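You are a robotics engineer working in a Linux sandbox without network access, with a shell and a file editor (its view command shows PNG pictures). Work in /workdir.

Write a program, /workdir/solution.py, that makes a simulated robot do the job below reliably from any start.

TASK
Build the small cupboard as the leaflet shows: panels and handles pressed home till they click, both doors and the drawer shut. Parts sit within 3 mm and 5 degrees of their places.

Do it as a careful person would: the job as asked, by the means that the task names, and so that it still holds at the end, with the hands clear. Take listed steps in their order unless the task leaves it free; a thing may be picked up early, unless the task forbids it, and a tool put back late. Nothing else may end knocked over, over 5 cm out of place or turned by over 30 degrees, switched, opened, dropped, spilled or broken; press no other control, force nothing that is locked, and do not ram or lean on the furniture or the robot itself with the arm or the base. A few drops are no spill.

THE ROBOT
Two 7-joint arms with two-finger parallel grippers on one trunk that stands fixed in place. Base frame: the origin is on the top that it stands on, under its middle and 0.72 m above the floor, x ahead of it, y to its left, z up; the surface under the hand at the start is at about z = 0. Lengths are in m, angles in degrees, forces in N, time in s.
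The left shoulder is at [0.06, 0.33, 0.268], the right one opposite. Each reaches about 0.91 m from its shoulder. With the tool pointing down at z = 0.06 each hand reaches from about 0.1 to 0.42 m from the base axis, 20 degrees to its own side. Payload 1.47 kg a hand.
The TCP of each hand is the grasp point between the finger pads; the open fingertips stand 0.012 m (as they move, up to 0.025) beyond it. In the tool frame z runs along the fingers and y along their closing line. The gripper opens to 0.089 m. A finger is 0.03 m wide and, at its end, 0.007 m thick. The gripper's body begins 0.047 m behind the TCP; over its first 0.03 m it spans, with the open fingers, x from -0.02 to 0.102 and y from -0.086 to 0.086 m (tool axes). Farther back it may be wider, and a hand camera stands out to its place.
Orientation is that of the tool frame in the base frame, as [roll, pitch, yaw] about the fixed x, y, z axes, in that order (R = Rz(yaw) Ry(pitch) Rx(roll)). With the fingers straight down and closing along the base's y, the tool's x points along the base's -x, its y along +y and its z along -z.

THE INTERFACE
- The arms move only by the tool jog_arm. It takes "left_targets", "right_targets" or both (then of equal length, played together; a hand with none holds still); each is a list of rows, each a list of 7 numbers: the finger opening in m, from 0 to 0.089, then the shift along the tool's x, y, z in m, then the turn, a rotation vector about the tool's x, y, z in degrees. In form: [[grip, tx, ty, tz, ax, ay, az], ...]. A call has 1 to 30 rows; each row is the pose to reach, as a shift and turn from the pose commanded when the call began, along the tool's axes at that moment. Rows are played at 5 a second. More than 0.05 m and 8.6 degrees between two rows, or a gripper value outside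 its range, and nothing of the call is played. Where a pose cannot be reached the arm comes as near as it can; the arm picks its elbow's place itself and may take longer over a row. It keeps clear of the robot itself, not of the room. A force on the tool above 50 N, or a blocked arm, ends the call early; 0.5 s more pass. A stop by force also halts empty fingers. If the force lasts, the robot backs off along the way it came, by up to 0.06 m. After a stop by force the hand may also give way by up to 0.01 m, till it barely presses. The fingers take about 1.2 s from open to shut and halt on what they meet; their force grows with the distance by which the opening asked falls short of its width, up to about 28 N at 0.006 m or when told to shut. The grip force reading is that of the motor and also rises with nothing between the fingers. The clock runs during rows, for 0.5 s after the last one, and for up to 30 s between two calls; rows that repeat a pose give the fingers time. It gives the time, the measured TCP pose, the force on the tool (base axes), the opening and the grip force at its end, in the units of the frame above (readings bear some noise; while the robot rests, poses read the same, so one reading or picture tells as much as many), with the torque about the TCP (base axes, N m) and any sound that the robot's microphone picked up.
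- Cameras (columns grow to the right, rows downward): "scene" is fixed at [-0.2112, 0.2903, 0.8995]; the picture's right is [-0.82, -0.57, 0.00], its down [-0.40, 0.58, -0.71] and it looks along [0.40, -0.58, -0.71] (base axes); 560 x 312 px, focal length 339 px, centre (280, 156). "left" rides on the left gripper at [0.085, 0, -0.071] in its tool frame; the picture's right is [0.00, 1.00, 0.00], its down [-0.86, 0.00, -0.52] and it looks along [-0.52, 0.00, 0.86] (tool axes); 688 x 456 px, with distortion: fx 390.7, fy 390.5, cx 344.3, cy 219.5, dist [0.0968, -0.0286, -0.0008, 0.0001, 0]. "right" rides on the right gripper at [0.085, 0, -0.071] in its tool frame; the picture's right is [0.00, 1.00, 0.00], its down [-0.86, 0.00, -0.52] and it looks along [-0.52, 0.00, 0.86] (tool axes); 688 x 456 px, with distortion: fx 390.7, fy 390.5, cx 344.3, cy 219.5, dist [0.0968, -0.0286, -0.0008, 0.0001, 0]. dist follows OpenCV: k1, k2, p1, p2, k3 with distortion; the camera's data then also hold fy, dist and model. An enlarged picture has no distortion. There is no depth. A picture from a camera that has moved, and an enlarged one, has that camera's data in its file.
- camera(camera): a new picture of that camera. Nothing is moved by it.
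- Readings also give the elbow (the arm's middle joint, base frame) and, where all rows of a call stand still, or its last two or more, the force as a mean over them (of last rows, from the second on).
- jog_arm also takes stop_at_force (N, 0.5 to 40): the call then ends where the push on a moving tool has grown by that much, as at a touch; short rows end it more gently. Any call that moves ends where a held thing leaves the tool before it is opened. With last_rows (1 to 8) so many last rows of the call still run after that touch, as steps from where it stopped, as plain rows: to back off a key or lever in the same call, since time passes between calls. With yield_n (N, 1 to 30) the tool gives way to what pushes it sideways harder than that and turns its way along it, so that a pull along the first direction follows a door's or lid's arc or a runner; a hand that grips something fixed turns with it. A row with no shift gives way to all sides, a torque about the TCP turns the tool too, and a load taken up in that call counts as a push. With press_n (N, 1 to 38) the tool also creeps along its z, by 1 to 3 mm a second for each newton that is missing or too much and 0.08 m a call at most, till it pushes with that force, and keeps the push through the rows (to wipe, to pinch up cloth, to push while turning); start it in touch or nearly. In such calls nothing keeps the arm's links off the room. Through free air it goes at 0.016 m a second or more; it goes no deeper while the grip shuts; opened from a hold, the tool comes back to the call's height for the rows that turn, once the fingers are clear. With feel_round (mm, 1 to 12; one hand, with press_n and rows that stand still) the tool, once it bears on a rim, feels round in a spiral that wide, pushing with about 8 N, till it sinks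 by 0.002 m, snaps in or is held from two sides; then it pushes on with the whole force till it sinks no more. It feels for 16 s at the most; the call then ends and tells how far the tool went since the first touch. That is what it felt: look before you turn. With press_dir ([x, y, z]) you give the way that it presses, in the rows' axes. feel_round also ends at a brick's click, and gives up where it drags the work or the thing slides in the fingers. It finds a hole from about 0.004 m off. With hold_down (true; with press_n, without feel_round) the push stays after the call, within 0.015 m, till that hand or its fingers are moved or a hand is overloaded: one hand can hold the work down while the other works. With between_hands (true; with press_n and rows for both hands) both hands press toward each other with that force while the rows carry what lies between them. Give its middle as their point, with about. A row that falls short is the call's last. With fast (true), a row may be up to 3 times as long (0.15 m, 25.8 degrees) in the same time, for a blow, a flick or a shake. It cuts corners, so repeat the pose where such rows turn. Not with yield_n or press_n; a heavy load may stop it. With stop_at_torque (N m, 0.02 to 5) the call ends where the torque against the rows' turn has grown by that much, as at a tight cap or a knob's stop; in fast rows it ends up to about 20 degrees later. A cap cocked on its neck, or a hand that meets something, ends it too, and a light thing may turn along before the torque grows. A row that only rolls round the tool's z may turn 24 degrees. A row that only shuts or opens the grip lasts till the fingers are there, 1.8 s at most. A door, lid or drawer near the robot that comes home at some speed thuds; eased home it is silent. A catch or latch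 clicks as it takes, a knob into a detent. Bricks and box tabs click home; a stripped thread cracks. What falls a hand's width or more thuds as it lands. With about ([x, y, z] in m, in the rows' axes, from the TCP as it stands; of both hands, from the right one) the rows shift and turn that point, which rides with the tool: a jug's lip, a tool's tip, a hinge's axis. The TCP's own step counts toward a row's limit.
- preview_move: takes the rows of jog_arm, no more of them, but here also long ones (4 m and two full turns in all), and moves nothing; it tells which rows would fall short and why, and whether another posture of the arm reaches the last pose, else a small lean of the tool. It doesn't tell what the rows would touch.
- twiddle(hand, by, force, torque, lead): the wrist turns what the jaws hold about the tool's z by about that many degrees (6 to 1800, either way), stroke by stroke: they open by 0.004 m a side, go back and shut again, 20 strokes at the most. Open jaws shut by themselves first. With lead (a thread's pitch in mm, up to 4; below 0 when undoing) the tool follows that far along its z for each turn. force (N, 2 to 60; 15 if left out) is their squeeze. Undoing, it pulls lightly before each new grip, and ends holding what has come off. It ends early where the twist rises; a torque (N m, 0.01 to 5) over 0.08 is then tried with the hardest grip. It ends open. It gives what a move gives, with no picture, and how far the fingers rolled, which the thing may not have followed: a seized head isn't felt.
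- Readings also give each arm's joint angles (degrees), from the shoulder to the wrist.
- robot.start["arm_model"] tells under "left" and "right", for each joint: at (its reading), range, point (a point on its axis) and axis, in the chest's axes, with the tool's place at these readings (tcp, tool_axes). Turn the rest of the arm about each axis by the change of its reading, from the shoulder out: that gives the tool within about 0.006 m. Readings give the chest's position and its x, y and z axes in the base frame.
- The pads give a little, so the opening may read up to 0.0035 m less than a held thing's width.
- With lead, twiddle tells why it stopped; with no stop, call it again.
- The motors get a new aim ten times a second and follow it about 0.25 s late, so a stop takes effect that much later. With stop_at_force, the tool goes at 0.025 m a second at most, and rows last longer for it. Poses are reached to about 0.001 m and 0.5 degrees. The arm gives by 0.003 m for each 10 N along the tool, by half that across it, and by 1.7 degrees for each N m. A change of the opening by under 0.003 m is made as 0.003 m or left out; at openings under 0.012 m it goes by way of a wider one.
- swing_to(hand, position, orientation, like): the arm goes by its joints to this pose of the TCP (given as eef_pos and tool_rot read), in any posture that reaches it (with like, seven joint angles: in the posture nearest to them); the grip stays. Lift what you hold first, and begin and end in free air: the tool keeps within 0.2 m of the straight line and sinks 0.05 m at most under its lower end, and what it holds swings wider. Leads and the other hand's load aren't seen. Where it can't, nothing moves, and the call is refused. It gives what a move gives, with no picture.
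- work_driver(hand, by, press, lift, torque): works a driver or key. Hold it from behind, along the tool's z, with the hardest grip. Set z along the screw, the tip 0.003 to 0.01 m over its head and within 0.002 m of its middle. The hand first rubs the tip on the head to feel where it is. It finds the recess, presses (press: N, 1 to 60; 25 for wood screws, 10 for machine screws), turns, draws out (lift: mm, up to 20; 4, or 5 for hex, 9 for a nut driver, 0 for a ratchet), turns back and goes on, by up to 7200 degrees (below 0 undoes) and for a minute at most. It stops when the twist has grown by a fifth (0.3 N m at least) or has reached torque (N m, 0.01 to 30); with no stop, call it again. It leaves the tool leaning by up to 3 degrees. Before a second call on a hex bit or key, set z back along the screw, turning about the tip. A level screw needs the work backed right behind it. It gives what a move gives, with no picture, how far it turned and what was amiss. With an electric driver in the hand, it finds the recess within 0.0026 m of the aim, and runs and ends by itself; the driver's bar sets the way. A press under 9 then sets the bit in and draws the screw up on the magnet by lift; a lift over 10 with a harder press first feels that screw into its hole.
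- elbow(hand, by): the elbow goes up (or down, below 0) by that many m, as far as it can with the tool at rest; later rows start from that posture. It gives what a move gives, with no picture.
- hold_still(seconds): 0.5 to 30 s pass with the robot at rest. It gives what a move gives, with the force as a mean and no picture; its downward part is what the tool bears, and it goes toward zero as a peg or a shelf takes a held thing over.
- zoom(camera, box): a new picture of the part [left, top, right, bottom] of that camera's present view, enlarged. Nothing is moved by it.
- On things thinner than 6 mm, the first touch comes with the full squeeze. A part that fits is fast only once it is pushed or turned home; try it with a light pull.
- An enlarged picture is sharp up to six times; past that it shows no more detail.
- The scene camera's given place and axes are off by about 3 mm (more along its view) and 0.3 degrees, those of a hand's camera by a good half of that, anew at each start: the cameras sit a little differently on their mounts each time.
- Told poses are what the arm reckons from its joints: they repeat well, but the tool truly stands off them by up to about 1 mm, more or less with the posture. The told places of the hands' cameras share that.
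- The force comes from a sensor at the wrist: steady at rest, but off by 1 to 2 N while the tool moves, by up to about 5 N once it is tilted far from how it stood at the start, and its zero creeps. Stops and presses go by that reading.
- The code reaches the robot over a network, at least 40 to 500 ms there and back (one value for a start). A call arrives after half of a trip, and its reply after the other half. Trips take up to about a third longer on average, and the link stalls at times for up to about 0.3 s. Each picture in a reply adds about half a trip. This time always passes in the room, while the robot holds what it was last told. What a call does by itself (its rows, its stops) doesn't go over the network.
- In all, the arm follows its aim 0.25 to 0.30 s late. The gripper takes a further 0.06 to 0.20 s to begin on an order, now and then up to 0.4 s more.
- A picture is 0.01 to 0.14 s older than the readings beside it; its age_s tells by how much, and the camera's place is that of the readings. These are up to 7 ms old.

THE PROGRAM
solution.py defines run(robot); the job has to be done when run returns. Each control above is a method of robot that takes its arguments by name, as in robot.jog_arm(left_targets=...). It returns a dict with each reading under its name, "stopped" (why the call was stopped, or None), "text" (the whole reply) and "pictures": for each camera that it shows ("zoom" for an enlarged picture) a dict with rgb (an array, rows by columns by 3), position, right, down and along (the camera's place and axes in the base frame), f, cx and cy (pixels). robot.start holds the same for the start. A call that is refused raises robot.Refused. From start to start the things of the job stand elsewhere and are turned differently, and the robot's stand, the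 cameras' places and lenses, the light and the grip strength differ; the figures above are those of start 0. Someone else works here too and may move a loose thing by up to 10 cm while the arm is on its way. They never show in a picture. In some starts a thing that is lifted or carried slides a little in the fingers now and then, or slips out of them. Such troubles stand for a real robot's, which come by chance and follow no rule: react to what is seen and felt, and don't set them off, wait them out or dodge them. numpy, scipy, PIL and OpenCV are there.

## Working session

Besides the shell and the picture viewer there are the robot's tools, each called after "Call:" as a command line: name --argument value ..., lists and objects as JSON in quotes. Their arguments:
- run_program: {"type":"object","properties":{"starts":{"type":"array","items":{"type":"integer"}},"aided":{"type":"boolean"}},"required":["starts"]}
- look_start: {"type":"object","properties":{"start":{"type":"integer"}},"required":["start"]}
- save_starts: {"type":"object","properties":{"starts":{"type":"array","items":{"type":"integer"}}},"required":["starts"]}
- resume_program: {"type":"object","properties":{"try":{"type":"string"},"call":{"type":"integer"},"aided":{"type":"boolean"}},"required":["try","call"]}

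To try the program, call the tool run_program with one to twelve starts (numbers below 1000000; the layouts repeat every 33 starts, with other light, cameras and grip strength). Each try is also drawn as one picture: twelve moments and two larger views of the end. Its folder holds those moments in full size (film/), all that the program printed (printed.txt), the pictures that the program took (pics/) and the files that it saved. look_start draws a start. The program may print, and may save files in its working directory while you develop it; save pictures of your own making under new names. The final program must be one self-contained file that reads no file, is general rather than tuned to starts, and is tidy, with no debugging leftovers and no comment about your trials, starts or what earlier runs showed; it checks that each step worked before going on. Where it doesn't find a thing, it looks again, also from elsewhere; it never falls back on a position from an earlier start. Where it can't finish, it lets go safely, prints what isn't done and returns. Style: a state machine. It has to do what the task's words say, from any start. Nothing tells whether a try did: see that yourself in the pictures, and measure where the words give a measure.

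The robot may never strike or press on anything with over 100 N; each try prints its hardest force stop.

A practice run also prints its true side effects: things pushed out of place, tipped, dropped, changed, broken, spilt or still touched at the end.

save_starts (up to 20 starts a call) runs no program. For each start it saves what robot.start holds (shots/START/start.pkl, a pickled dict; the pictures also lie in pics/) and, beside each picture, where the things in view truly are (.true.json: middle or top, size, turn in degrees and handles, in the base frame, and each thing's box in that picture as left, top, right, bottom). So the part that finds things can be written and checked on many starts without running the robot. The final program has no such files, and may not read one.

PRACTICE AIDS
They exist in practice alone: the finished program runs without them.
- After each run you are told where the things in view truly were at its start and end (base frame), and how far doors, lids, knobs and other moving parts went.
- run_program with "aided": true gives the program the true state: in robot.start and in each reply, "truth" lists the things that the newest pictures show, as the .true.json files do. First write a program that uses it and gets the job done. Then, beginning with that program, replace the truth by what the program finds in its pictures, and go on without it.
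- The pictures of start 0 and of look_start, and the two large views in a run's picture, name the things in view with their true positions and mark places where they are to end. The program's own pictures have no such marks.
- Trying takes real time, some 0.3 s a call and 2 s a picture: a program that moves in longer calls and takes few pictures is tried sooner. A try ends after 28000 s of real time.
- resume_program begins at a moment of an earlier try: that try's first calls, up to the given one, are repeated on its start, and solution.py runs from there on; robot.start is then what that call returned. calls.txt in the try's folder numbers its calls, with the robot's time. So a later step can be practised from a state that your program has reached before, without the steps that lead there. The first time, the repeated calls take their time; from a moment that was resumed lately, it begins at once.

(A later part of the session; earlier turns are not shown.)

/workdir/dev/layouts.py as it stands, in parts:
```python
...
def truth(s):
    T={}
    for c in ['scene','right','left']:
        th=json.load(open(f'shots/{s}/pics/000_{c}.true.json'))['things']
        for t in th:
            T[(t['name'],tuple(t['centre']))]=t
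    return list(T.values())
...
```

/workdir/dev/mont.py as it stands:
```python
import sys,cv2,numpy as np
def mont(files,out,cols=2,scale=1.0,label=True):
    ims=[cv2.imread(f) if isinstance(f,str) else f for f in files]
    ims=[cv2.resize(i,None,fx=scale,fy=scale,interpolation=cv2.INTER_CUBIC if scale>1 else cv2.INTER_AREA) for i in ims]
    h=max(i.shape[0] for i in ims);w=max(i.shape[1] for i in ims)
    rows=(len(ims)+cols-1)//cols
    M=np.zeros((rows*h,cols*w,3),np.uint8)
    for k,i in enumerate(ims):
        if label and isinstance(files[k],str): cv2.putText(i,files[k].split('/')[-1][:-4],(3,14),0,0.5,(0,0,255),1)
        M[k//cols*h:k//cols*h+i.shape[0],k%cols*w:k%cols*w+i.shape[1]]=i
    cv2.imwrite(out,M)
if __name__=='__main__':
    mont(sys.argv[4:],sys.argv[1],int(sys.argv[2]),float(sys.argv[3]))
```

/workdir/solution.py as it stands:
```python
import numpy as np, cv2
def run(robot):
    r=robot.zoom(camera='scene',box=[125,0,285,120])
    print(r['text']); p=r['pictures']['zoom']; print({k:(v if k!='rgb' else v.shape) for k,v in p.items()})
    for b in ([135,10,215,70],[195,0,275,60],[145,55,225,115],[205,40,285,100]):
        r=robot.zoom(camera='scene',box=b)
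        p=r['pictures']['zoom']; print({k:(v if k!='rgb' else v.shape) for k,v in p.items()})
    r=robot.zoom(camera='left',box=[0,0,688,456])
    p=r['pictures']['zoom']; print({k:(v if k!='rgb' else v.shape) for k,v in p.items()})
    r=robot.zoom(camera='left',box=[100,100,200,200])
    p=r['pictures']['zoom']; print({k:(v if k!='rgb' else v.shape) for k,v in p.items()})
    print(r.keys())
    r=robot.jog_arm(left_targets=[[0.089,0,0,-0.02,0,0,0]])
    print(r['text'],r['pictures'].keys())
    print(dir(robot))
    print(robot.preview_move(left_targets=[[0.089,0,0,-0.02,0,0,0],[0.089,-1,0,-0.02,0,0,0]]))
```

View /workdir/dev/m.png

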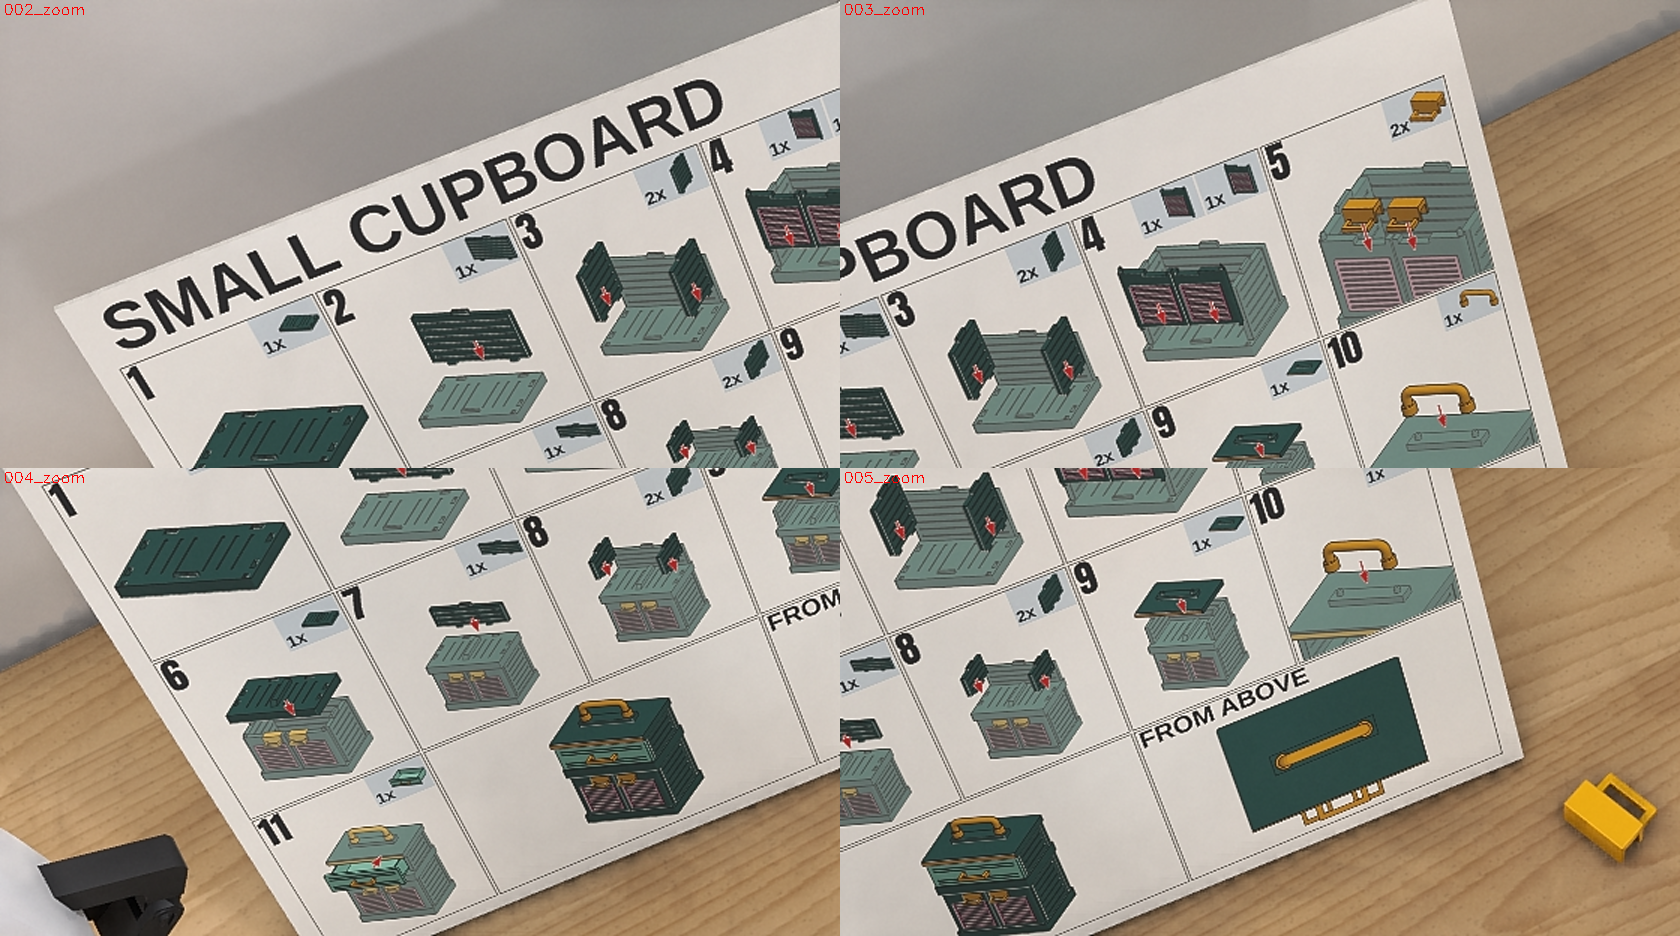

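```bash
cd /workdir
cat > dev/xlib.py <<'E'
import numpy as np, cv2, json, pickle
from scipy.spatial.transform import Rotation as Rot
def Rz(a): return Rot.from_euler('z',a,degrees=True).as_matrix()
def Rx(a): return Rot.from_euler('x',a,degrees=True).as_matrix()
def Ry(a): return Rot.from_euler('y',a,degrees=True).as_matrix()
DOWN=np.diag([-1.,1,-1])
CAM_P=np.array([0.085,0,-0.071]); CAM_R=np.array([[0,1,0],[-0.8558,0,-0.5173],[-0.5173,0,0.8558]]).T
def down(yaw,pitch=0): return Rz(yaw)@Ry(-pitch)@DOWN
class Arm:
    def __init__(s,robot,h):
        s.r=robot;s.h=h;s.last=robot.start;s.p,s.R=s.meas();s.g=0.089
    def meas(s):
        return np.array(s.last[s.h+'_eef_pos']),Rot.from_euler('xyz',s.last[s.h+'_tool_rot'],degrees=True).as_matrix()
    def rows(s,poses,g):
        return [[g,*(s.R.T@(p-s.p)),*Rot.from_matrix(s.R.T@R).as_rotvec(degrees=True)] for p,R in poses]
    def go(s,p,R=None,g=None,step=0.04,hold=1,**kw):
        p=np.array(p,float);R=s.R if R is None else R; g=s.g if g is None else g
        p0,R0=s.p,s.R
        rv=Rot.from_matrix(R0.T@R).as_rotvec()
        n=int(max(1,np.ceil(np.linalg.norm(p-p0)/step),np.ceil(np.degrees(np.linalg.norm(rv))/8)))
        poses=[(p0+(p-p0)*k/n,R0@Rot.from_rotvec(rv*k/n).as_matrix()) for k in range(1,n+1)]+[(p,R)]*hold
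        while poses:
            part,poses=poses[:18],poses[18:]
            s.last=s.r.jog_arm(**{s.h+'_targets':[[float(x) for x in r] for r in s.rows(part,g)]},**kw)
            s.p,s.R=part[-1];s.g=g
            if s.last['stopped']:
                print('STOP',s.last['stopped']); s.p,s.R=s.meas(); break
        m,Rm=s.meas()
        if np.linalg.norm(m-s.p)>0.004: print('off',s.h,m-s.p)
        return s.last
    def swing(s,p,R,like=None):
        kw={} if like is None else {'like':like}
        s.last=s.r.swing_to(hand=s.h,position=[float(x) for x in p],orientation=[float(x) for x in Rot.from_matrix(R).as_euler('xyz',degrees=True)],**kw)
        s.p,s.R=np.array(p,float),R
        return s.last
    def campose(s,target,dist,yaw,tilt):
        # camera looks at target from direction yaw, tilt from vertical
        R=down(yaw,tilt-31.15); Rc=R@CAM_R
        return np.array(target)-Rc[:,2]*dist-R@CAM_P,R
    def zoom(s,pt,k,up=0):
        p,R=s.meas(); c=(R@CAM_R).T@(np.array(pt)-p-R@CAM_P)
        u=344.3+390.7*c[0]/c[2];v=219.5+390.5*c[1]/c[2]
        w,h=344/k,228/k
        u=min(max(u,w),688-w);v=min(max(v,h),456-h)
        return s.r.zoom(camera=s.h,box=[float(u-w),float(v-h),float(u+w),float(v+h)])
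def local(t,v):
    return np.array(t['centre'])+Rz(t['yaw'])@np.array(v)
E
cat > dev/x1.py <<'E'
def run(robot):
    T=robot.start['truth']; T=T['things'] if isinstance(T,dict) else T
    print(type(robot.start['truth']))
    by={}
    for t in T: by.setdefault(t['name'],[]).append(t)
    L,R=Arm(robot,'left'),Arm(robot,'right')
    # leaflet
    lf=np.array([0.611,0.155,0.133])
    R.go([0.35,-0.25,0.33])
    L.go([0.36,0.3,0.33])
    p,Q=L.campose([0.57,0.155,0.133],0.36,0,65); print(p)
    L.go(p,Q)
    robot.camera(camera='left')
    n=np.array([0.33,0,0.94])
    for row,s in enumerate([0.205,0.125,0.05]):
        for y in ([0.15,0.075,0,-0.075,-0.15]):
            L.zoom(np.array([0.515,0.155+y,0.0])+n*s,4.2)
    L.go([0.3,0.3,0.33],down(0))
    for name in ['small cupboard plinth']:
        t=by[name][0]
        for yaw,tilt in [(0,0),(0,40),(-80,40)]:
            p,Q=L.campose(local(t,[0,0,0.0135]),0.26,yaw,tilt)
            L.go(p,Q); L.zoom(local(t,[0,0,0.0135]),2)
            if tilt==0:
              for d in [(-.05,.035),(.05,.035),(-.05,-.035),(.05,-.035),(0,-.035)]: L.zoom(local(t,[*d,0.0135]),4)
    L.go([0.3,0.4,0.33],down(0))
    for name in ['small cupboard shelf','small cupboard top','small drawer']:
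        t=by[name][0]
        for yaw,tilt in [(0,0),(0,45),(80,45)]:
            p,Q=R.campose(local(t,[0,0,0.0]),0.27,yaw,tilt)
            R.go(p,Q); R.zoom(local(t,[0,0,0.0]),1.9)
E
cat dev/xlib.py dev/x1.py > solution.py
```

```text
(no output)
```

Call:
run_program --starts '[4]' --aided true

```text
start 4: the program ran to its end; ended at 50 s after 50 calls; force stops 0; side effects: none; picture: runs/004_start4/film.png
truly, at the start (base frame, m): small cupboard plinth middle [0.243, 0.127, 0.014], turned -90.0 degrees; left small pink door middle [0.282, 0.498, 0.065], turned -67.0 degrees; right small pink door middle [0.33, 0.384, 0.065], turned -67.0 degrees; small drawer middle [0.467, -0.322, 0.027], turned 26.0 degrees; tall back panel middle [0.407, 0.484, 0.066], turned -67.0 degrees; tall side panel middle [0.333, 0.52, 0.066], turned -157.0 degrees; tall side panel middle [0.381, 0.405, 0.066], turned -157.0 degrees; door handle middle [0.315, -0.424, 0.009], turned -160.0 degrees; door handle middle [0.196, -0.297, 0.009], turned 44.0 degrees; small cupboard shelf middle [0.222, -0.109, 0.015], turned -81.0 degrees; low back panel middle [0.255, 0.42, 0.044], turned -67.0 degrees; low side panel middle [0.181, 0.456, 0.044], turned -157.0 degrees; low side panel middle [0.229, 0.341, 0.044], turned -157.0 degrees; small cupboard top middle [0.408, -0.104, 0.016], turned -83.0 degrees; carrying handle middle [0.292, -0.315, 0.008], turned -75.0 degrees; small cupboard leaflet middle [0.611, 0.155, 0.133], turned -88.0 degrees
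truly, at the end (base frame, m): small cupboard plinth middle [0.243, 0.127, 0.014], turned -90.0 degrees; left small pink door middle [0.282, 0.498, 0.065], turned -67.0 degrees; right small pink door middle [0.33, 0.384, 0.065], turned -67.0 degrees; small drawer middle [0.467, -0.322, 0.027], turned 26.0 degrees; tall back panel middle [0.407, 0.484, 0.066], turned -67.0 degrees; tall side panel middle [0.333, 0.52, 0.066], turned -157.0 degrees; tall side panel middle [0.381, 0.405, 0.066], turned -157.0 degrees; door handle middle [0.315, -0.424, 0.009], turned -160.0 degrees; door handle middle [0.196, -0.297, 0.009], turned 44.0 degrees; small cupboard shelf middle [0.222, -0.109, 0.015], turned -81.0 degrees; low back panel middle [0.255, 0.42, 0.044], turned -67.0 degrees; low side panel middle [0.181, 0.456, 0.044], turned -157.0 degrees; low side panel middle [0.229, 0.341, 0.044], turned -157.0 degrees; small cupboard top middle [0.408, -0.104, 0.016], turned -83.0 degrees; carrying handle middle [0.292, -0.315, 0.008], turned -75.0 degrees; packing insert middle [0.306, 0.441, 0.014], turned -67.0 degrees
<class 'list'>
[0.35386738 0.155      0.2735152 ]
off left [0.00951793 0.0005     0.00131096]
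off left [-0.03675949 -0.05492078  0.00041096]
off left [-0.1063 -0.2568 -0.16  ]
off right [-0.00752887  0.00870967  0.00067499]
off right [-0.02401068 -0.0044      0.00123272]
off right [-0.02370178  0.0125      0.00147499]
off right [-0.05892887  0.04030967  0.00147499]
```

```bash
cd /workdir; ls runs/004_start4/pics/*.png | xargs -n1 basename | tr '\n' ' '; cd runs/004_start4/pics; python3 /workdir/dev/mont.py /workdir/dev/m.png 3 0.85 $(ls *_zoom.png | head -12)
```

```text
000_left.png 000_right.png 000_scene.png 005_left.png 006_zoom.png 007_zoom.png 008_zoom.png 009_zoom.png 010_zoom.png 011_zoom.png 012_zoom.png 013_zoom.png 014_zoom.png 015_zoom.png 016_zoom.png 017_zoom.png 018_zoom.png 019_zoom.png 021_zoom.png 024_zoom.png 025_zoom.png 027_zoom.png 028_zoom.png 029_zoom.png 030_zoom.png 032_zoom.png 034_zoom.png 038_zoom.png 041_zoom.png 043_zoom.png 046_zoom.png 048_zoom.png 051_zoom.png 053_zoom.png 056_zoom.png 058_zoom.png 
```

View /workdir/dev/m.png

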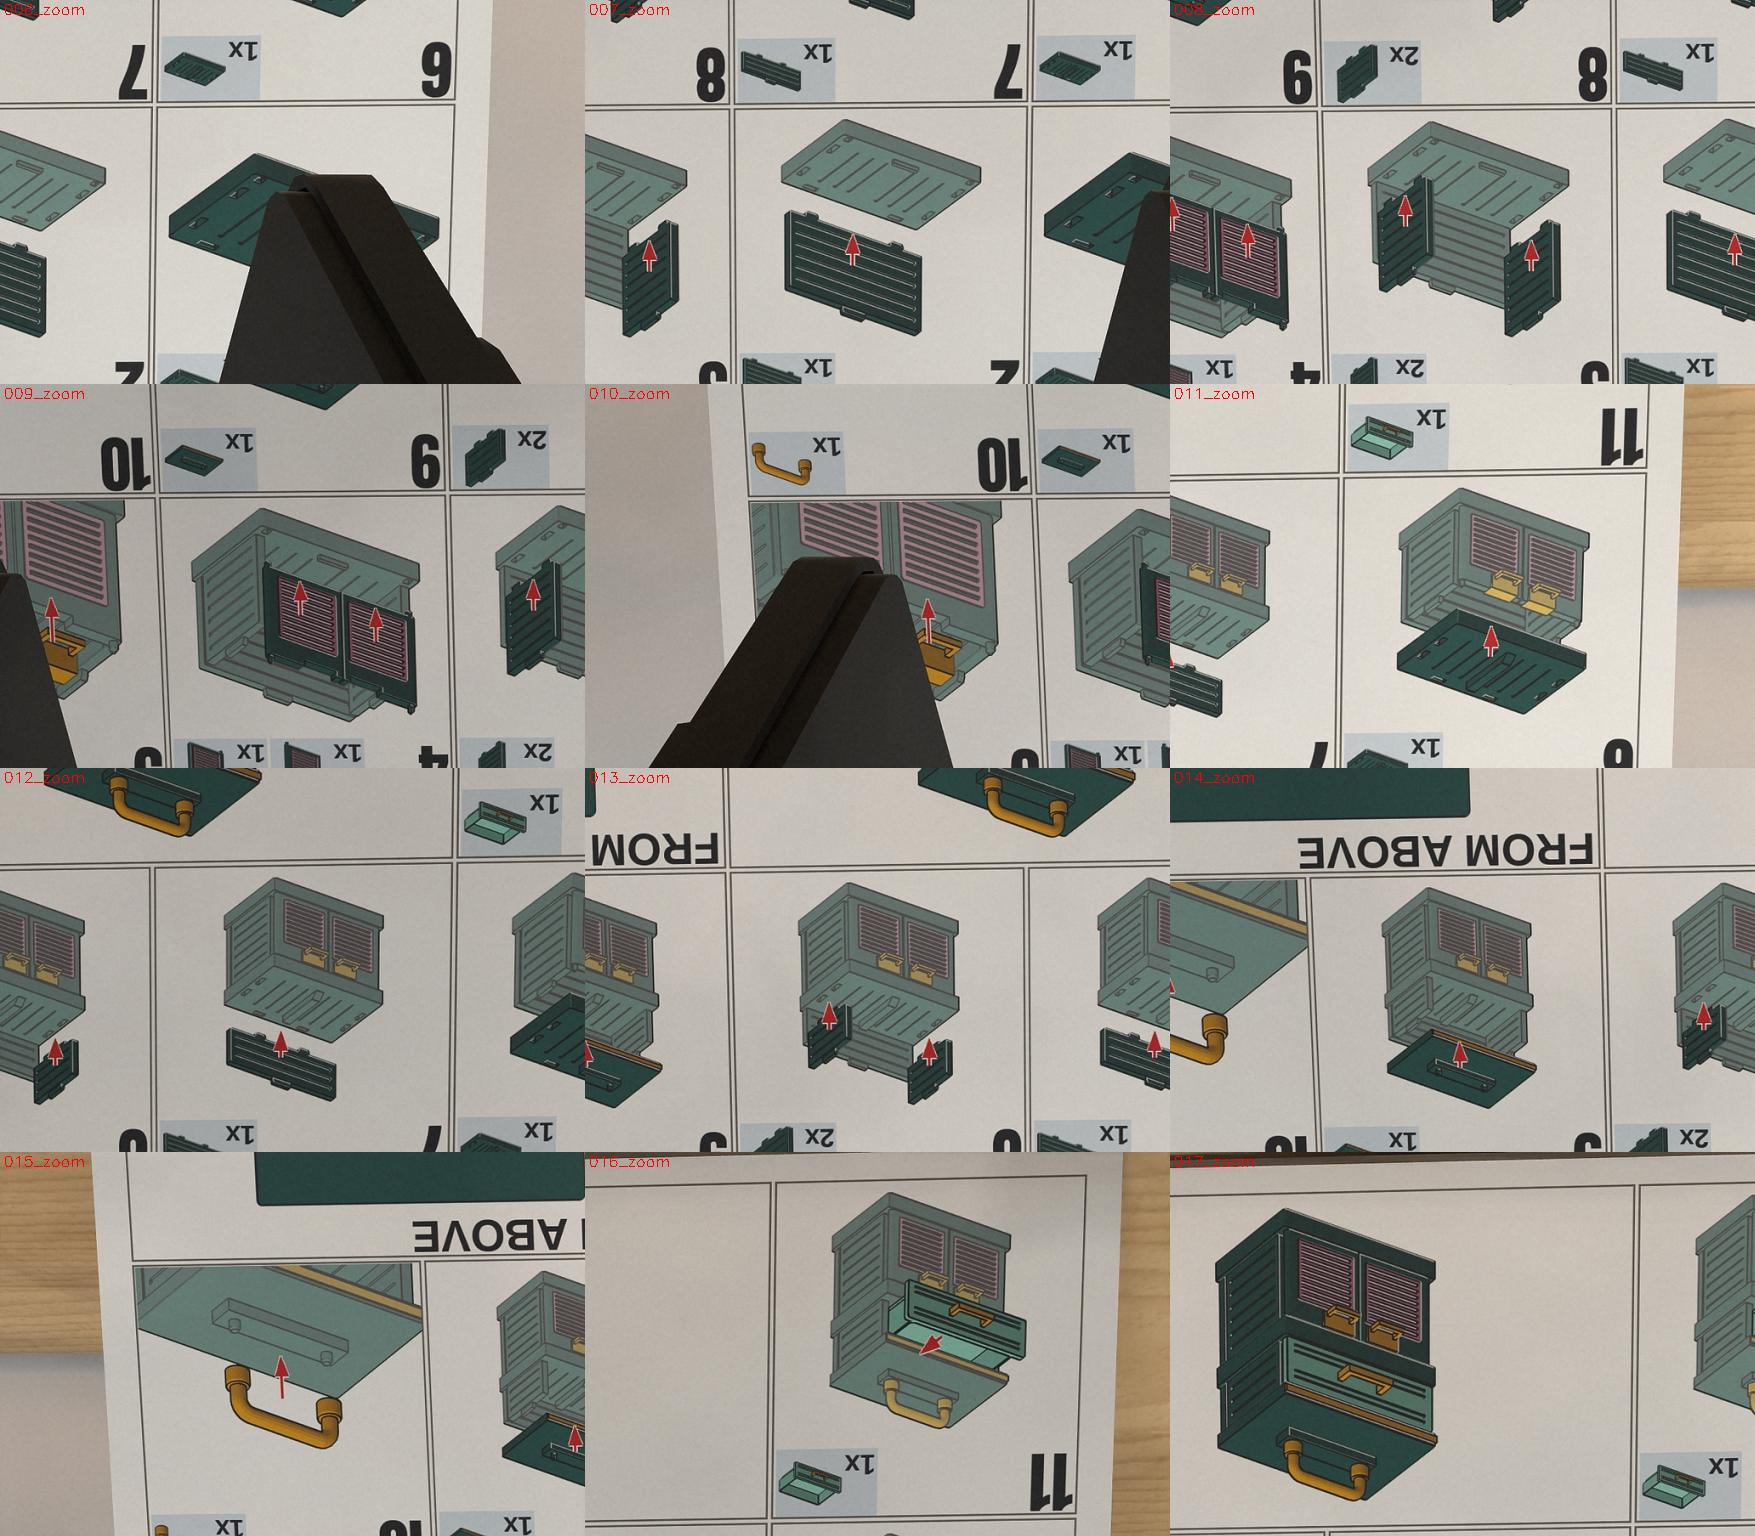

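```bash
cd /workdir/runs/004_start4/pics; python3 /workdir/dev/mont.py /workdir/dev/m.png 3 0.85 0{24,25,27,28,29,32,38,41,43,46,48,51,53,56,58}_zoom.png
```

```text
(no output)
```

View /workdir/dev/m.png

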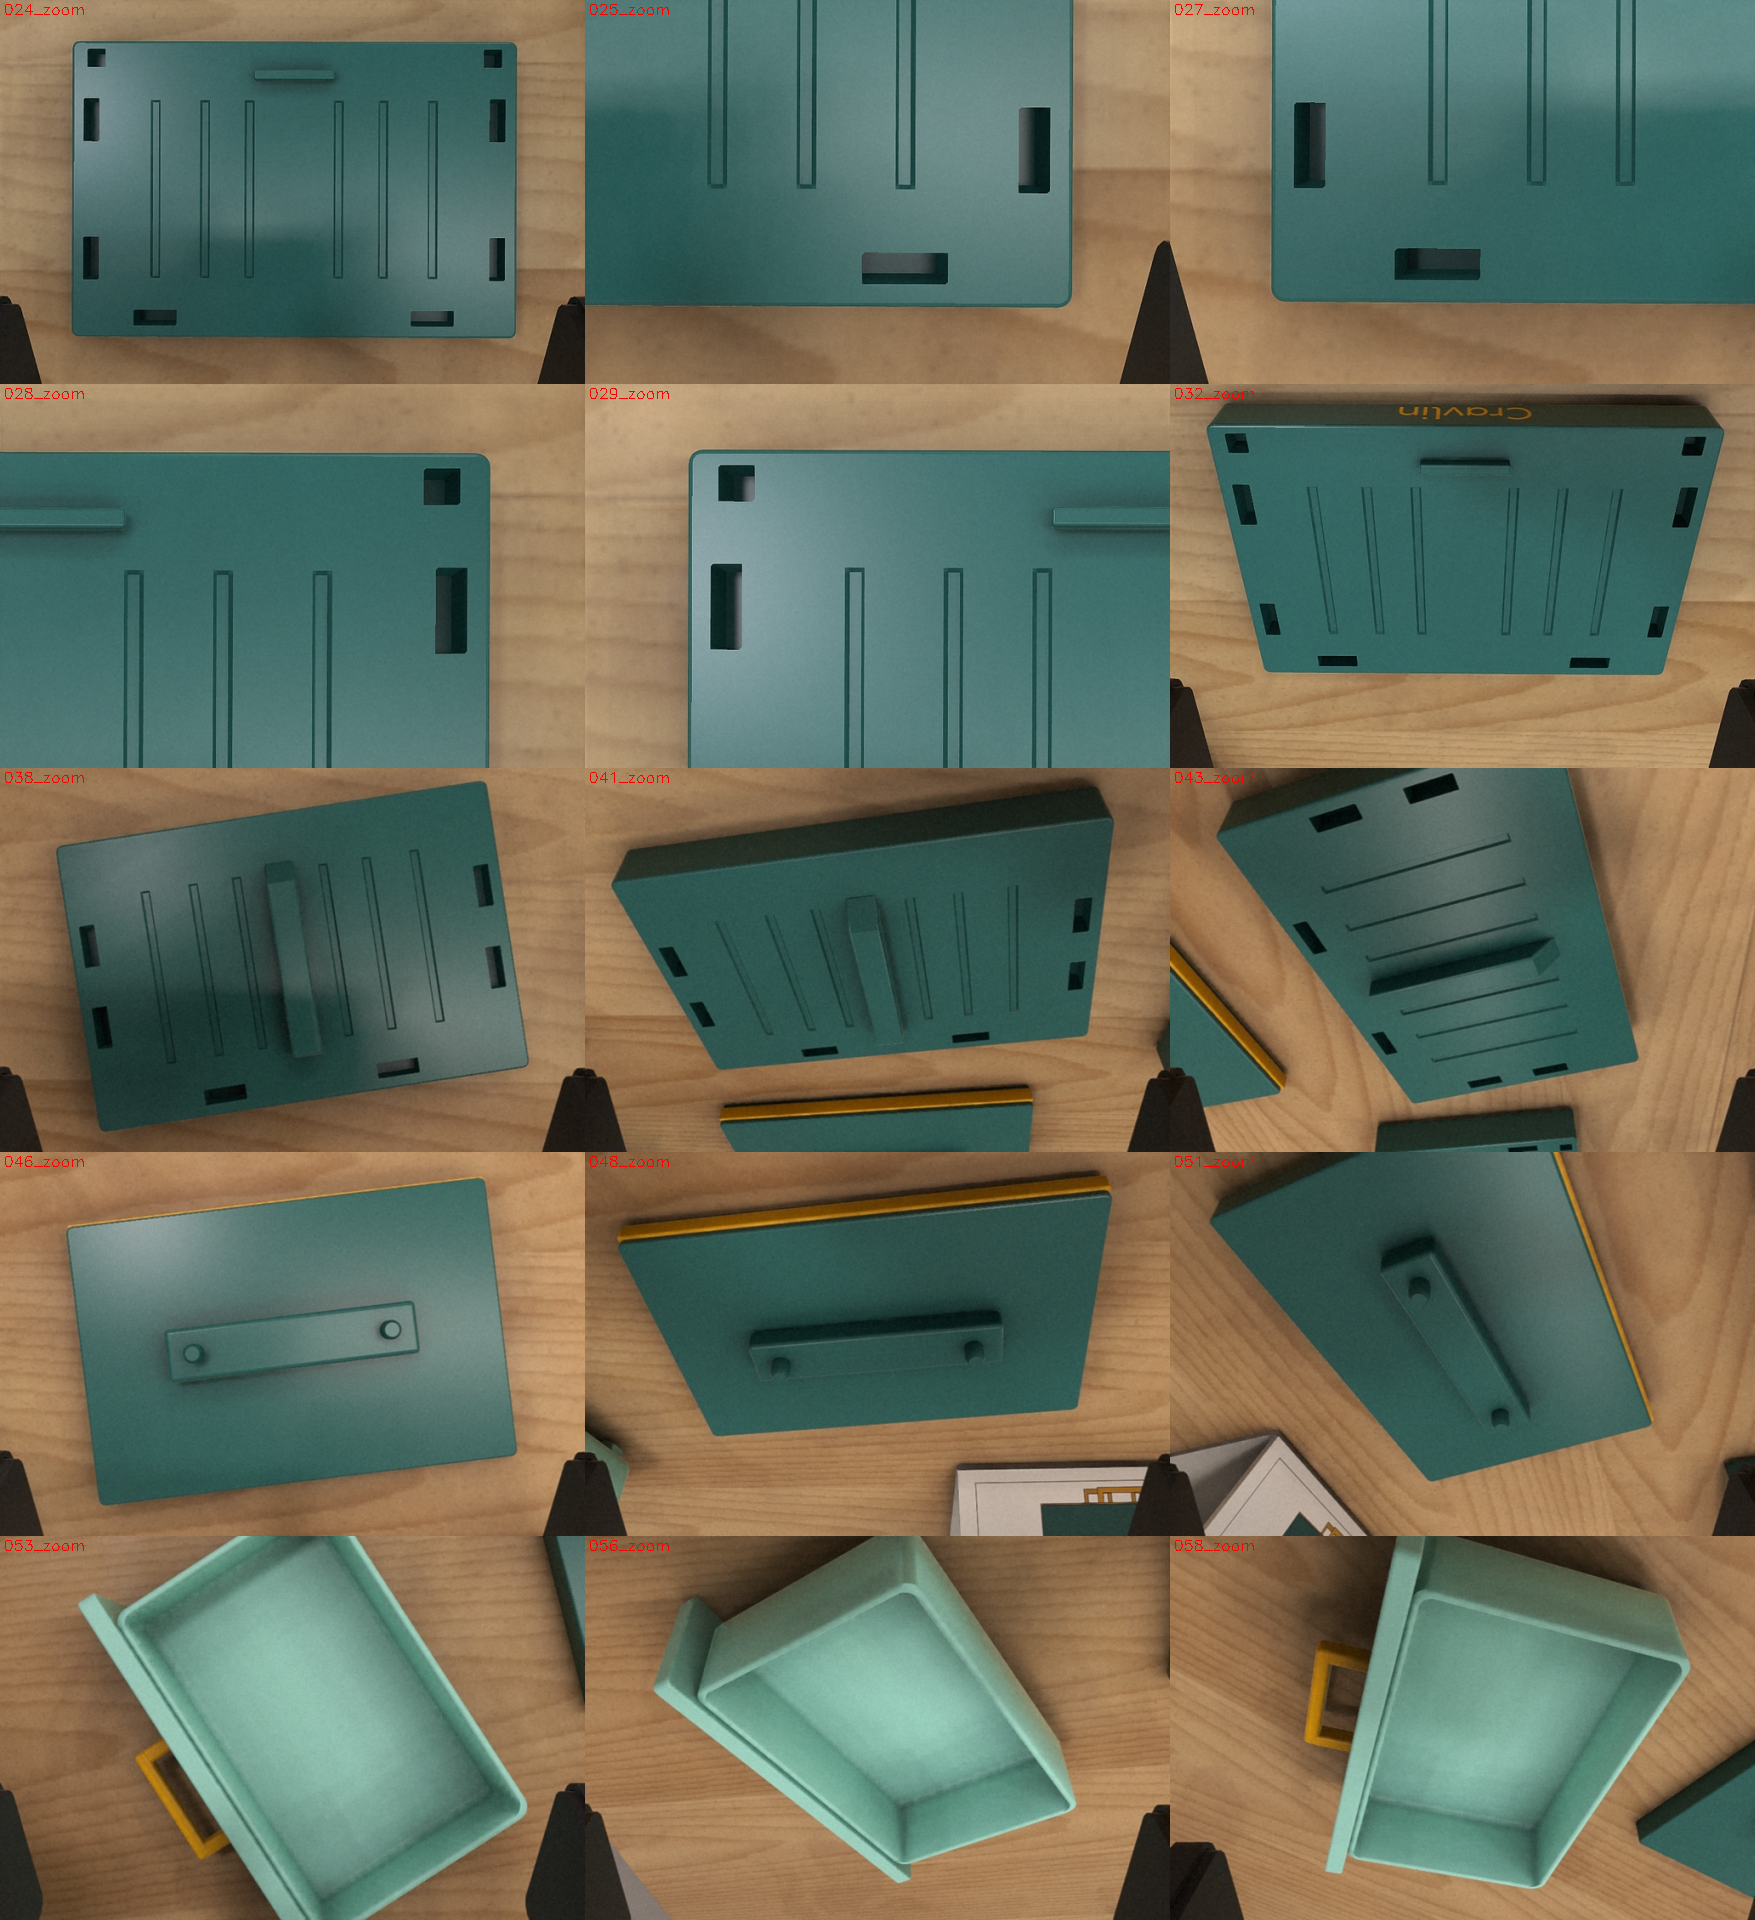

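```bash
cd /workdir; cat > dev/x2.py <<'E'
def run(robot):
    T=robot.start['truth']
    by={}
    for t in T: by.setdefault(t['name'],[]).append(t)
    L,R=Arm(robot,'left'),Arm(robot,'right')
    # handles
    for t in by['door handle']+by['carrying handle']:
        print(t)
        for yaw,tilt in [(0,0),(0,55),(70,55),(-70,55)]:
            p,Q=R.campose(local(t,[0,0,0.0]),0.22,yaw,tilt)
            R.go(p,Q); R.zoom(local(t,[0,0,0.0]),6 if t['name'][0]=='d' else 3)
    R.go([0.3,-0.25,0.3],down(0))
    c=np.array([0.332,0.098,0])
    ins=by['left small pink door'][0]
    c=(np.array(by['left small pink door'][0]['centre'])+by['right small pink door'][0]['centre'])/2
    y0=ins['yaw']+90
    p,Q=L.campose([c[0],c[1],0.1],0.33,y0,10); L.go(p,Q); L.zoom([c[0],c[1],0.1],1.2)
    for t in [by['left small pink door'][0],by['tall side panel'][0],by['low side panel'][0]]: L.zoom(local(t,[0,0,t['size'][2]/2]),4)
    p,Q=L.campose([c[0],c[1],0.06],0.36,y0,40); L.go(p,Q); L.zoom([c[0],c[1],0.06],1.3)
    for t in [by['left small pink door'][0],by['tall side panel'][0],by['low side panel'][0]]: L.zoom(local(t,[0,0,0.02]),3.5)
    t=by['tall back panel'][0]
    Q=down(t['yaw'])
    top=np.array(t['centre'])+[0,0,0.058]
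    L.go(top+[0,0,0.1],Q,g=0.035,hold=4)
    robot.camera(camera='left')
    L.go(top+[0,0,-0.02]);print(L.last['text'])
    robot.camera(camera='left')
    L.go(L.p,g=0.0,hold=2);print(L.last['text'])
    L.go(top+[0,0,0.0],step=0.005);print(L.last['text'])
    L.go(top+[0,0,0.15]);print(L.last['text'])
    robot.camera(camera='left')
    L.go([0.35,0.1,0.25],down(0))
    p,Q=R.campose([0.35,0.1,0.21],0.3,90,80);print(p)
    R.go(p+[0,-0.1,0.05],down(90));R.go(p,Q)
    R.zoom([0.35,0.1,0.21],1.6)
    R.zoom([0.35,0.1,0.26],4)
    R.zoom([0.35+0.055,0.1,0.165],5)
    L.go([0.35,0.1,0.25],down(-75))
    R.zoom([0.35,0.1,0.21],1.6)
    R.zoom([0.35,0.1,0.165],4)
E
cat dev/xlib.py dev/x2.py > solution.py;  python3 -c "
import sys; sys.path.insert(0,'dev')
from layouts import truth
for t in truth(7): print(t)
"
```

```text
{'name': 'small cupboard plinth', 'centre': [0.279, 0.104, 0.014], 'size': [0.18, 0.12, 0.027], 'yaw': 173.0, 'tilt': 0, 'foot_top_z': [0.0, 0.027], 'box': [72, -25, 236, 72]}
{'name': 'left small pink door', 'centre': [0.371, 0.396, 0.065], 'size': [0.084, 0.01, 0.115], 'yaw': -97.0, 'tilt': 0, 'foot_top_z': [0.008, 0.123], 'box': [454, 50, 613, 106]}
{'name': 'right small pink door', 'centre': [0.357, 0.273, 0.065], 'size': [0.084, 0.01, 0.115], 'yaw': -97.0, 'tilt': 0, 'foot_top_z': [0.008, 0.123], 'box': [311, 37, 434, 86]}
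{'name': 'small drawer', 'centre': [0.586, -0.331, 0.027], 'size': [0.174, 0.124, 0.054], 'yaw': 84.0, 'tilt': 0, 'foot_top_z': [0.0, 0.054]}
{'name': 'tall back panel', 'centre': [0.473, 0.322, 0.066], 'size': [0.174, 0.01, 0.116], 'yaw': -97.0, 'tilt': 0, 'foot_top_z': [0.008, 0.124], 'box': [322, 156, 528, 232]}
{'name': 'tall side panel', 'centre': [0.426, 0.39, 0.066], 'size': [0.01, 0.091, 0.116], 'yaw': 173.0, 'tilt': 0, 'foot_top_z': [0.008, 0.124], 'box': [435, 112, 581, 177]}
{'name': 'tall side panel', 'centre': [0.411, 0.266, 0.066], 'size': [0.01, 0.091, 0.116], 'yaw': 173.0, 'tilt': 0, 'foot_top_z': [0.008, 0.124], 'box': [302, 101, 421, 160]}
{'name': 'door handle', 'centre': [0.467, -0.264, 0.009], 'size': [0.036, 0.032, 0.018], 'yaw': -69.0, 'tilt': 0, 'foot_top_z': [0.0, 0.018]}
{'name': 'door handle', 'centre': [0.371, -0.429, 0.009], 'size': [0.036, 0.032, 0.018], 'yaw': -155.0, 'tilt': 0, 'foot_top_z': [0.0, 0.018]}
{'name': 'small cupboard shelf', 'centre': [0.174, -0.118, 0.015], 'size': [0.18, 0.12, 0.03], 'yaw': 175.0, 'tilt': 0, 'foot_top_z': [0.0, 0.03]}
{'name': 'low back panel', 'centre': [0.309, 0.341, 0.044], 'size': [0.174, 0.01, 0.071], 'yaw': -97.0, 'tilt': 0, 'foot_top_z': [0.008, 0.079], 'box': [371, -24, 592, 12]}
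{'name': 'low side panel', 'centre': [0.262, 0.409, 0.044], 'size': [0.01, 0.091, 0.071], 'yaw': 173.0, 'tilt': 0, 'foot_top_z': [0.008, 0.079]}
{'name': 'low side panel', 'centre': [0.247, 0.286, 0.044], 'size': [0.01, 0.091, 0.071], 'yaw': 173.0, 'tilt': 0, 'foot_top_z': [0.008, 0.079]}
{'name': 'small cupboard top', 'centre': [0.392, -0.09, 0.016], 'size': [0.18, 0.12, 0.032], 'yaw': -15.0, 'tilt': 0, 'foot_top_z': [0.0, 0.032], 'box': [-33, -27, 59, 185]}
{'name': 'carrying handle', 'centre': [0.197, -0.338, 0.008], 'size': [0.098, 0.018, 0.04], 'yaw': 115.0, 'tilt': 97, 'foot_top_z': [-0.003, 0.02]}
{'name': 'packing insert', 'centre': [0.364, 0.334, 0.014], 'size': [0.25, 0.26, 0.027], 'yaw': -97.0, 'tilt': 0, 'foot_top_z': [0.0, 0.027], 'box': [289, -25, 601, 193]}
```

Call:
run_program --starts '[7]' --aided true

```text
start 7: the program ran to its end; ended at 69 s after 55 calls; force stops 0; side effects: none; picture: runs/005_start7/film.png
truly, at the start (base frame, m): small cupboard plinth middle [0.279, 0.104, 0.014], turned 173.0 degrees; left small pink door middle [0.371, 0.396, 0.065], turned -97.0 degrees; right small pink door middle [0.357, 0.273, 0.065], turned -97.0 degrees; small drawer middle [0.586, -0.331, 0.027], turned 84.0 degrees; tall back panel middle [0.473, 0.322, 0.066], turned -97.0 degrees; tall side panel middle [0.426, 0.39, 0.066], turned 173.0 degrees; tall side panel middle [0.411, 0.266, 0.066], turned 173.0 degrees; door handle middle [0.467, -0.264, 0.009], turned -69.0 degrees; door handle middle [0.371, -0.429, 0.009], turned -155.0 degrees; small cupboard shelf middle [0.174, -0.118, 0.015], turned 175.0 degrees; low back panel middle [0.309, 0.341, 0.044], turned -97.0 degrees; low side panel middle [0.262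, 0.409, 0.044], turned 173.0 degrees; low side panel middle [0.247, 0.286, 0.044], turned 173.0 degrees; small cupboard top middle [0.392, -0.09, 0.016], turned -15.0 degrees; carrying handle middle [0.197, -0.338, 0.008], turned 115.0 degrees; packing insert middle [0.364, 0.334, 0.014], turned -97.0 degrees
truly, at the end (base frame, m): small cupboard plinth middle [0.279, 0.104, 0.014], turned 173.0 degrees; left small pink door middle [0.371, 0.396, 0.065], turned -97.0 degrees; right small pink door middle [0.357, 0.273, 0.065], turned -97.0 degrees; small drawer middle [0.586, -0.331, 0.027], turned 84.0 degrees; tall back panel middle [0.473, 0.322, 0.066], turned -97.0 degrees; tall side panel middle [0.426, 0.39, 0.066], turned 173.0 degrees; tall side panel middle [0.411, 0.266, 0.066], turned 173.0 degrees; door handle middle [0.467, -0.264, 0.009], turned -69.0 degrees; door handle middle [0.371, -0.429, 0.009], turned -155.0 degrees; small cupboard shelf middle [0.174, -0.118, 0.015], turned 175.0 degrees; low back panel middle [0.309, 0.341, 0.044], turned -97.0 degrees; low side panel middle [0.262, 0.409, 0.044], turned 173.0 degrees; low side panel middle [0.247, 0.286, 0.044], turned 173.0 degrees; small cupboard top middle [0.392, -0.09, 0.016], turned -15.0 degrees; carrying handle middle [0.197, -0.338, 0.008], turned 115.0 degrees; small cupboard leaflet middle [0.638, 0.13, 0.133], turned -91.0 degrees
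]
left_mean force: [0.38, 0.07, 0.06]
left_torque: [-0.02, 0.01, 0.01]
left_width: 0.0
left_finger_force: 22.3
left_joint angles: [125.1, -116.0, -33.7, 132.7, -73.3, 145.5, -175.4]
left_elbow: [0.2461, 0.5441, 0.1788]
right_eef_pos: [0.5428, -0.323, 0.2711]
right_tool_rot: [-172.2, -2.7, 84.8]
right_ft_force: [0.4, 0.1, -0.5]
right_mean force: [0.45, 0.1, -0.54]
right_torque: [-0.01, 0.07, 0.01]
right_width: 0.0888
right_finger_force: 0.1
right_joint angles: [116.0, -62.6, -74.4, 95.2, -53.1, 105.0, -45.2]
right_elbow: [0.2171, -0.5358, 0.4159]
left joints allow a turn about the tool's z of: [0.0, -360.0]
chest position: [0.0001, -0.0, 0.268]
chest axes: [[1.0, 0.0, 0.0], [0.0, 1.0, 0.0], [0.0, 0.0, 1.0]]
off left [-0.0816  0.008   0.1356]
clock: 54.5
left_eef_pos: [0.3914, 0.33, 0.2596]
left_tool_rot: [178.4, 2.6, 112.6]
left_ft_force: [0.2, 0.1, -0.1]
left_torque: [0.0, 0.01, 0.0]
left_width: 0.0
left_finger_force: 22.9
left_joint angles: [125.6, -112.2, -32.5, 129.9, -70.4, 144.9, -174.3]
left_elbow: [0.251, 0.548, 0.1981]
right_eef_pos: [0.5428, -0.3231, 0.2711]
right_tool_rot: [-172.2, -2.7, 84.8]
right_ft_force: [0.4, 0.1, -0.6]
right_torque: [-0.02, 0.07, 0.01]
right_width: 0.0888
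right_finger_force: 0.0
right_joint angles: [116.0, -62.5, -74.4, 95.2, -53.1, 105.0, -45.2]
right_elbow: [0.2171, -0.5358, 0.4159]
left joints allow a turn about the tool's z of: [0.0, -360.0]
chest position: [0.0001, -0.0, 0.268]
chest axes: [[1.0, 0.0, 0.0], [0.0, 1.0, 0.0], [0.0, 0.0, 1.0]]
off left [-0.0881  0.0125  0.1357]
clock: 56.2
left_eef_pos: [0.3849, 0.3345, 0.4097]
left_tool_rot: [178.4, 2.6, 112.5]
left_ft_force: [0.4, 0.3, 0.0]
left_torque: [-0.04, 0.06, 0.0]
left_width: 0.0
left_finger_force: 22.9
left_joint angles: [133.5, -87.3, -22.8, 104.1, -59.4, 149.7, -170.4]
left_elbow: [0.2749, 0.5271, 0.3302]
right_eef_pos: [0.5428, -0.3232, 0.2712]
right_tool_rot: [-172.2, -2.7, 84.8]
right_ft_force: [0.3, 0.1, -0.7]
right_torque: [-0.02, 0.06, 0.0]
right_width: 0.0888
right_finger_force: 0.0
right_joint angles: [116.0, -62.5, -74.4, 95.2, -53.1, 105.0, -45.2]
right_elbow: [0.2171, -0.5358, 0.4159]
left joints allow a turn about the tool's z of: [10.0, -360.0]
chest position: [0.0001, -0.0, 0.268]
chest axes: [[1.0, 0.0, 0.0], [0.0, 1.0, 0.0], [0.0, 0.0, 1.0]]
off left [ 0.0392 -0.0199  0.1435]
[ 0.35       -0.08604757  0.27937065]
off right [ 0.255      -0.19355243 -0.04067065]
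off right [ 0.3474     -0.29925243 -0.05337065]
off left [ 0.039  -0.0196  0.1429]
```

```bash
cd /workdir/runs/005_start7/; grep -n "off\|STOP" printed.txt | head -20; cd pics; python3 /workdir/dev/mont.py /workdir/dev/m.png 4 0.62 $(ls *_zoom.png | head -20)
```

```text
2:off right [-0.01837055  0.02701734 -0.00021395]
3:off right [ 0.04432945  0.01128266 -0.00031395]
5:off right [-0.05821194  0.0532      0.00043254]
6:off right [-0.03123403  0.0959      0.00418605]
7:off right [-0.07777055  0.16271734  0.00538605]
8:off right [ 0.05882945  0.01258266 -0.01421395]
10:off right [ 0.20618806  0.1002     -0.01136746]
11:off right [ 0.32336597  0.2109     -0.00611395]
12:off right [0.20232945 0.23751734 0.00128605]
13:off right [ 0.33882945  0.08698266 -0.01761395]
14:off right [ 0.2429 -0.073  -0.0287]
15:off left [-0.0805  0.0084  0.019 ]
16:off left [-0.0809  0.0075  0.1354]
38:off left [-0.0809  0.0075  0.1354]
61:off left [-0.0816  0.008   0.1356]
82:off left [-0.0881  0.0125  0.1357]
103:off left [ 0.0392 -0.0199  0.1435]
105:off right [ 0.255      -0.19355243 -0.04067065]
106:off right [ 0.3474     -0.29925243 -0.05337065]
107:off left [ 0.039  -0.0196  0.1429]
```

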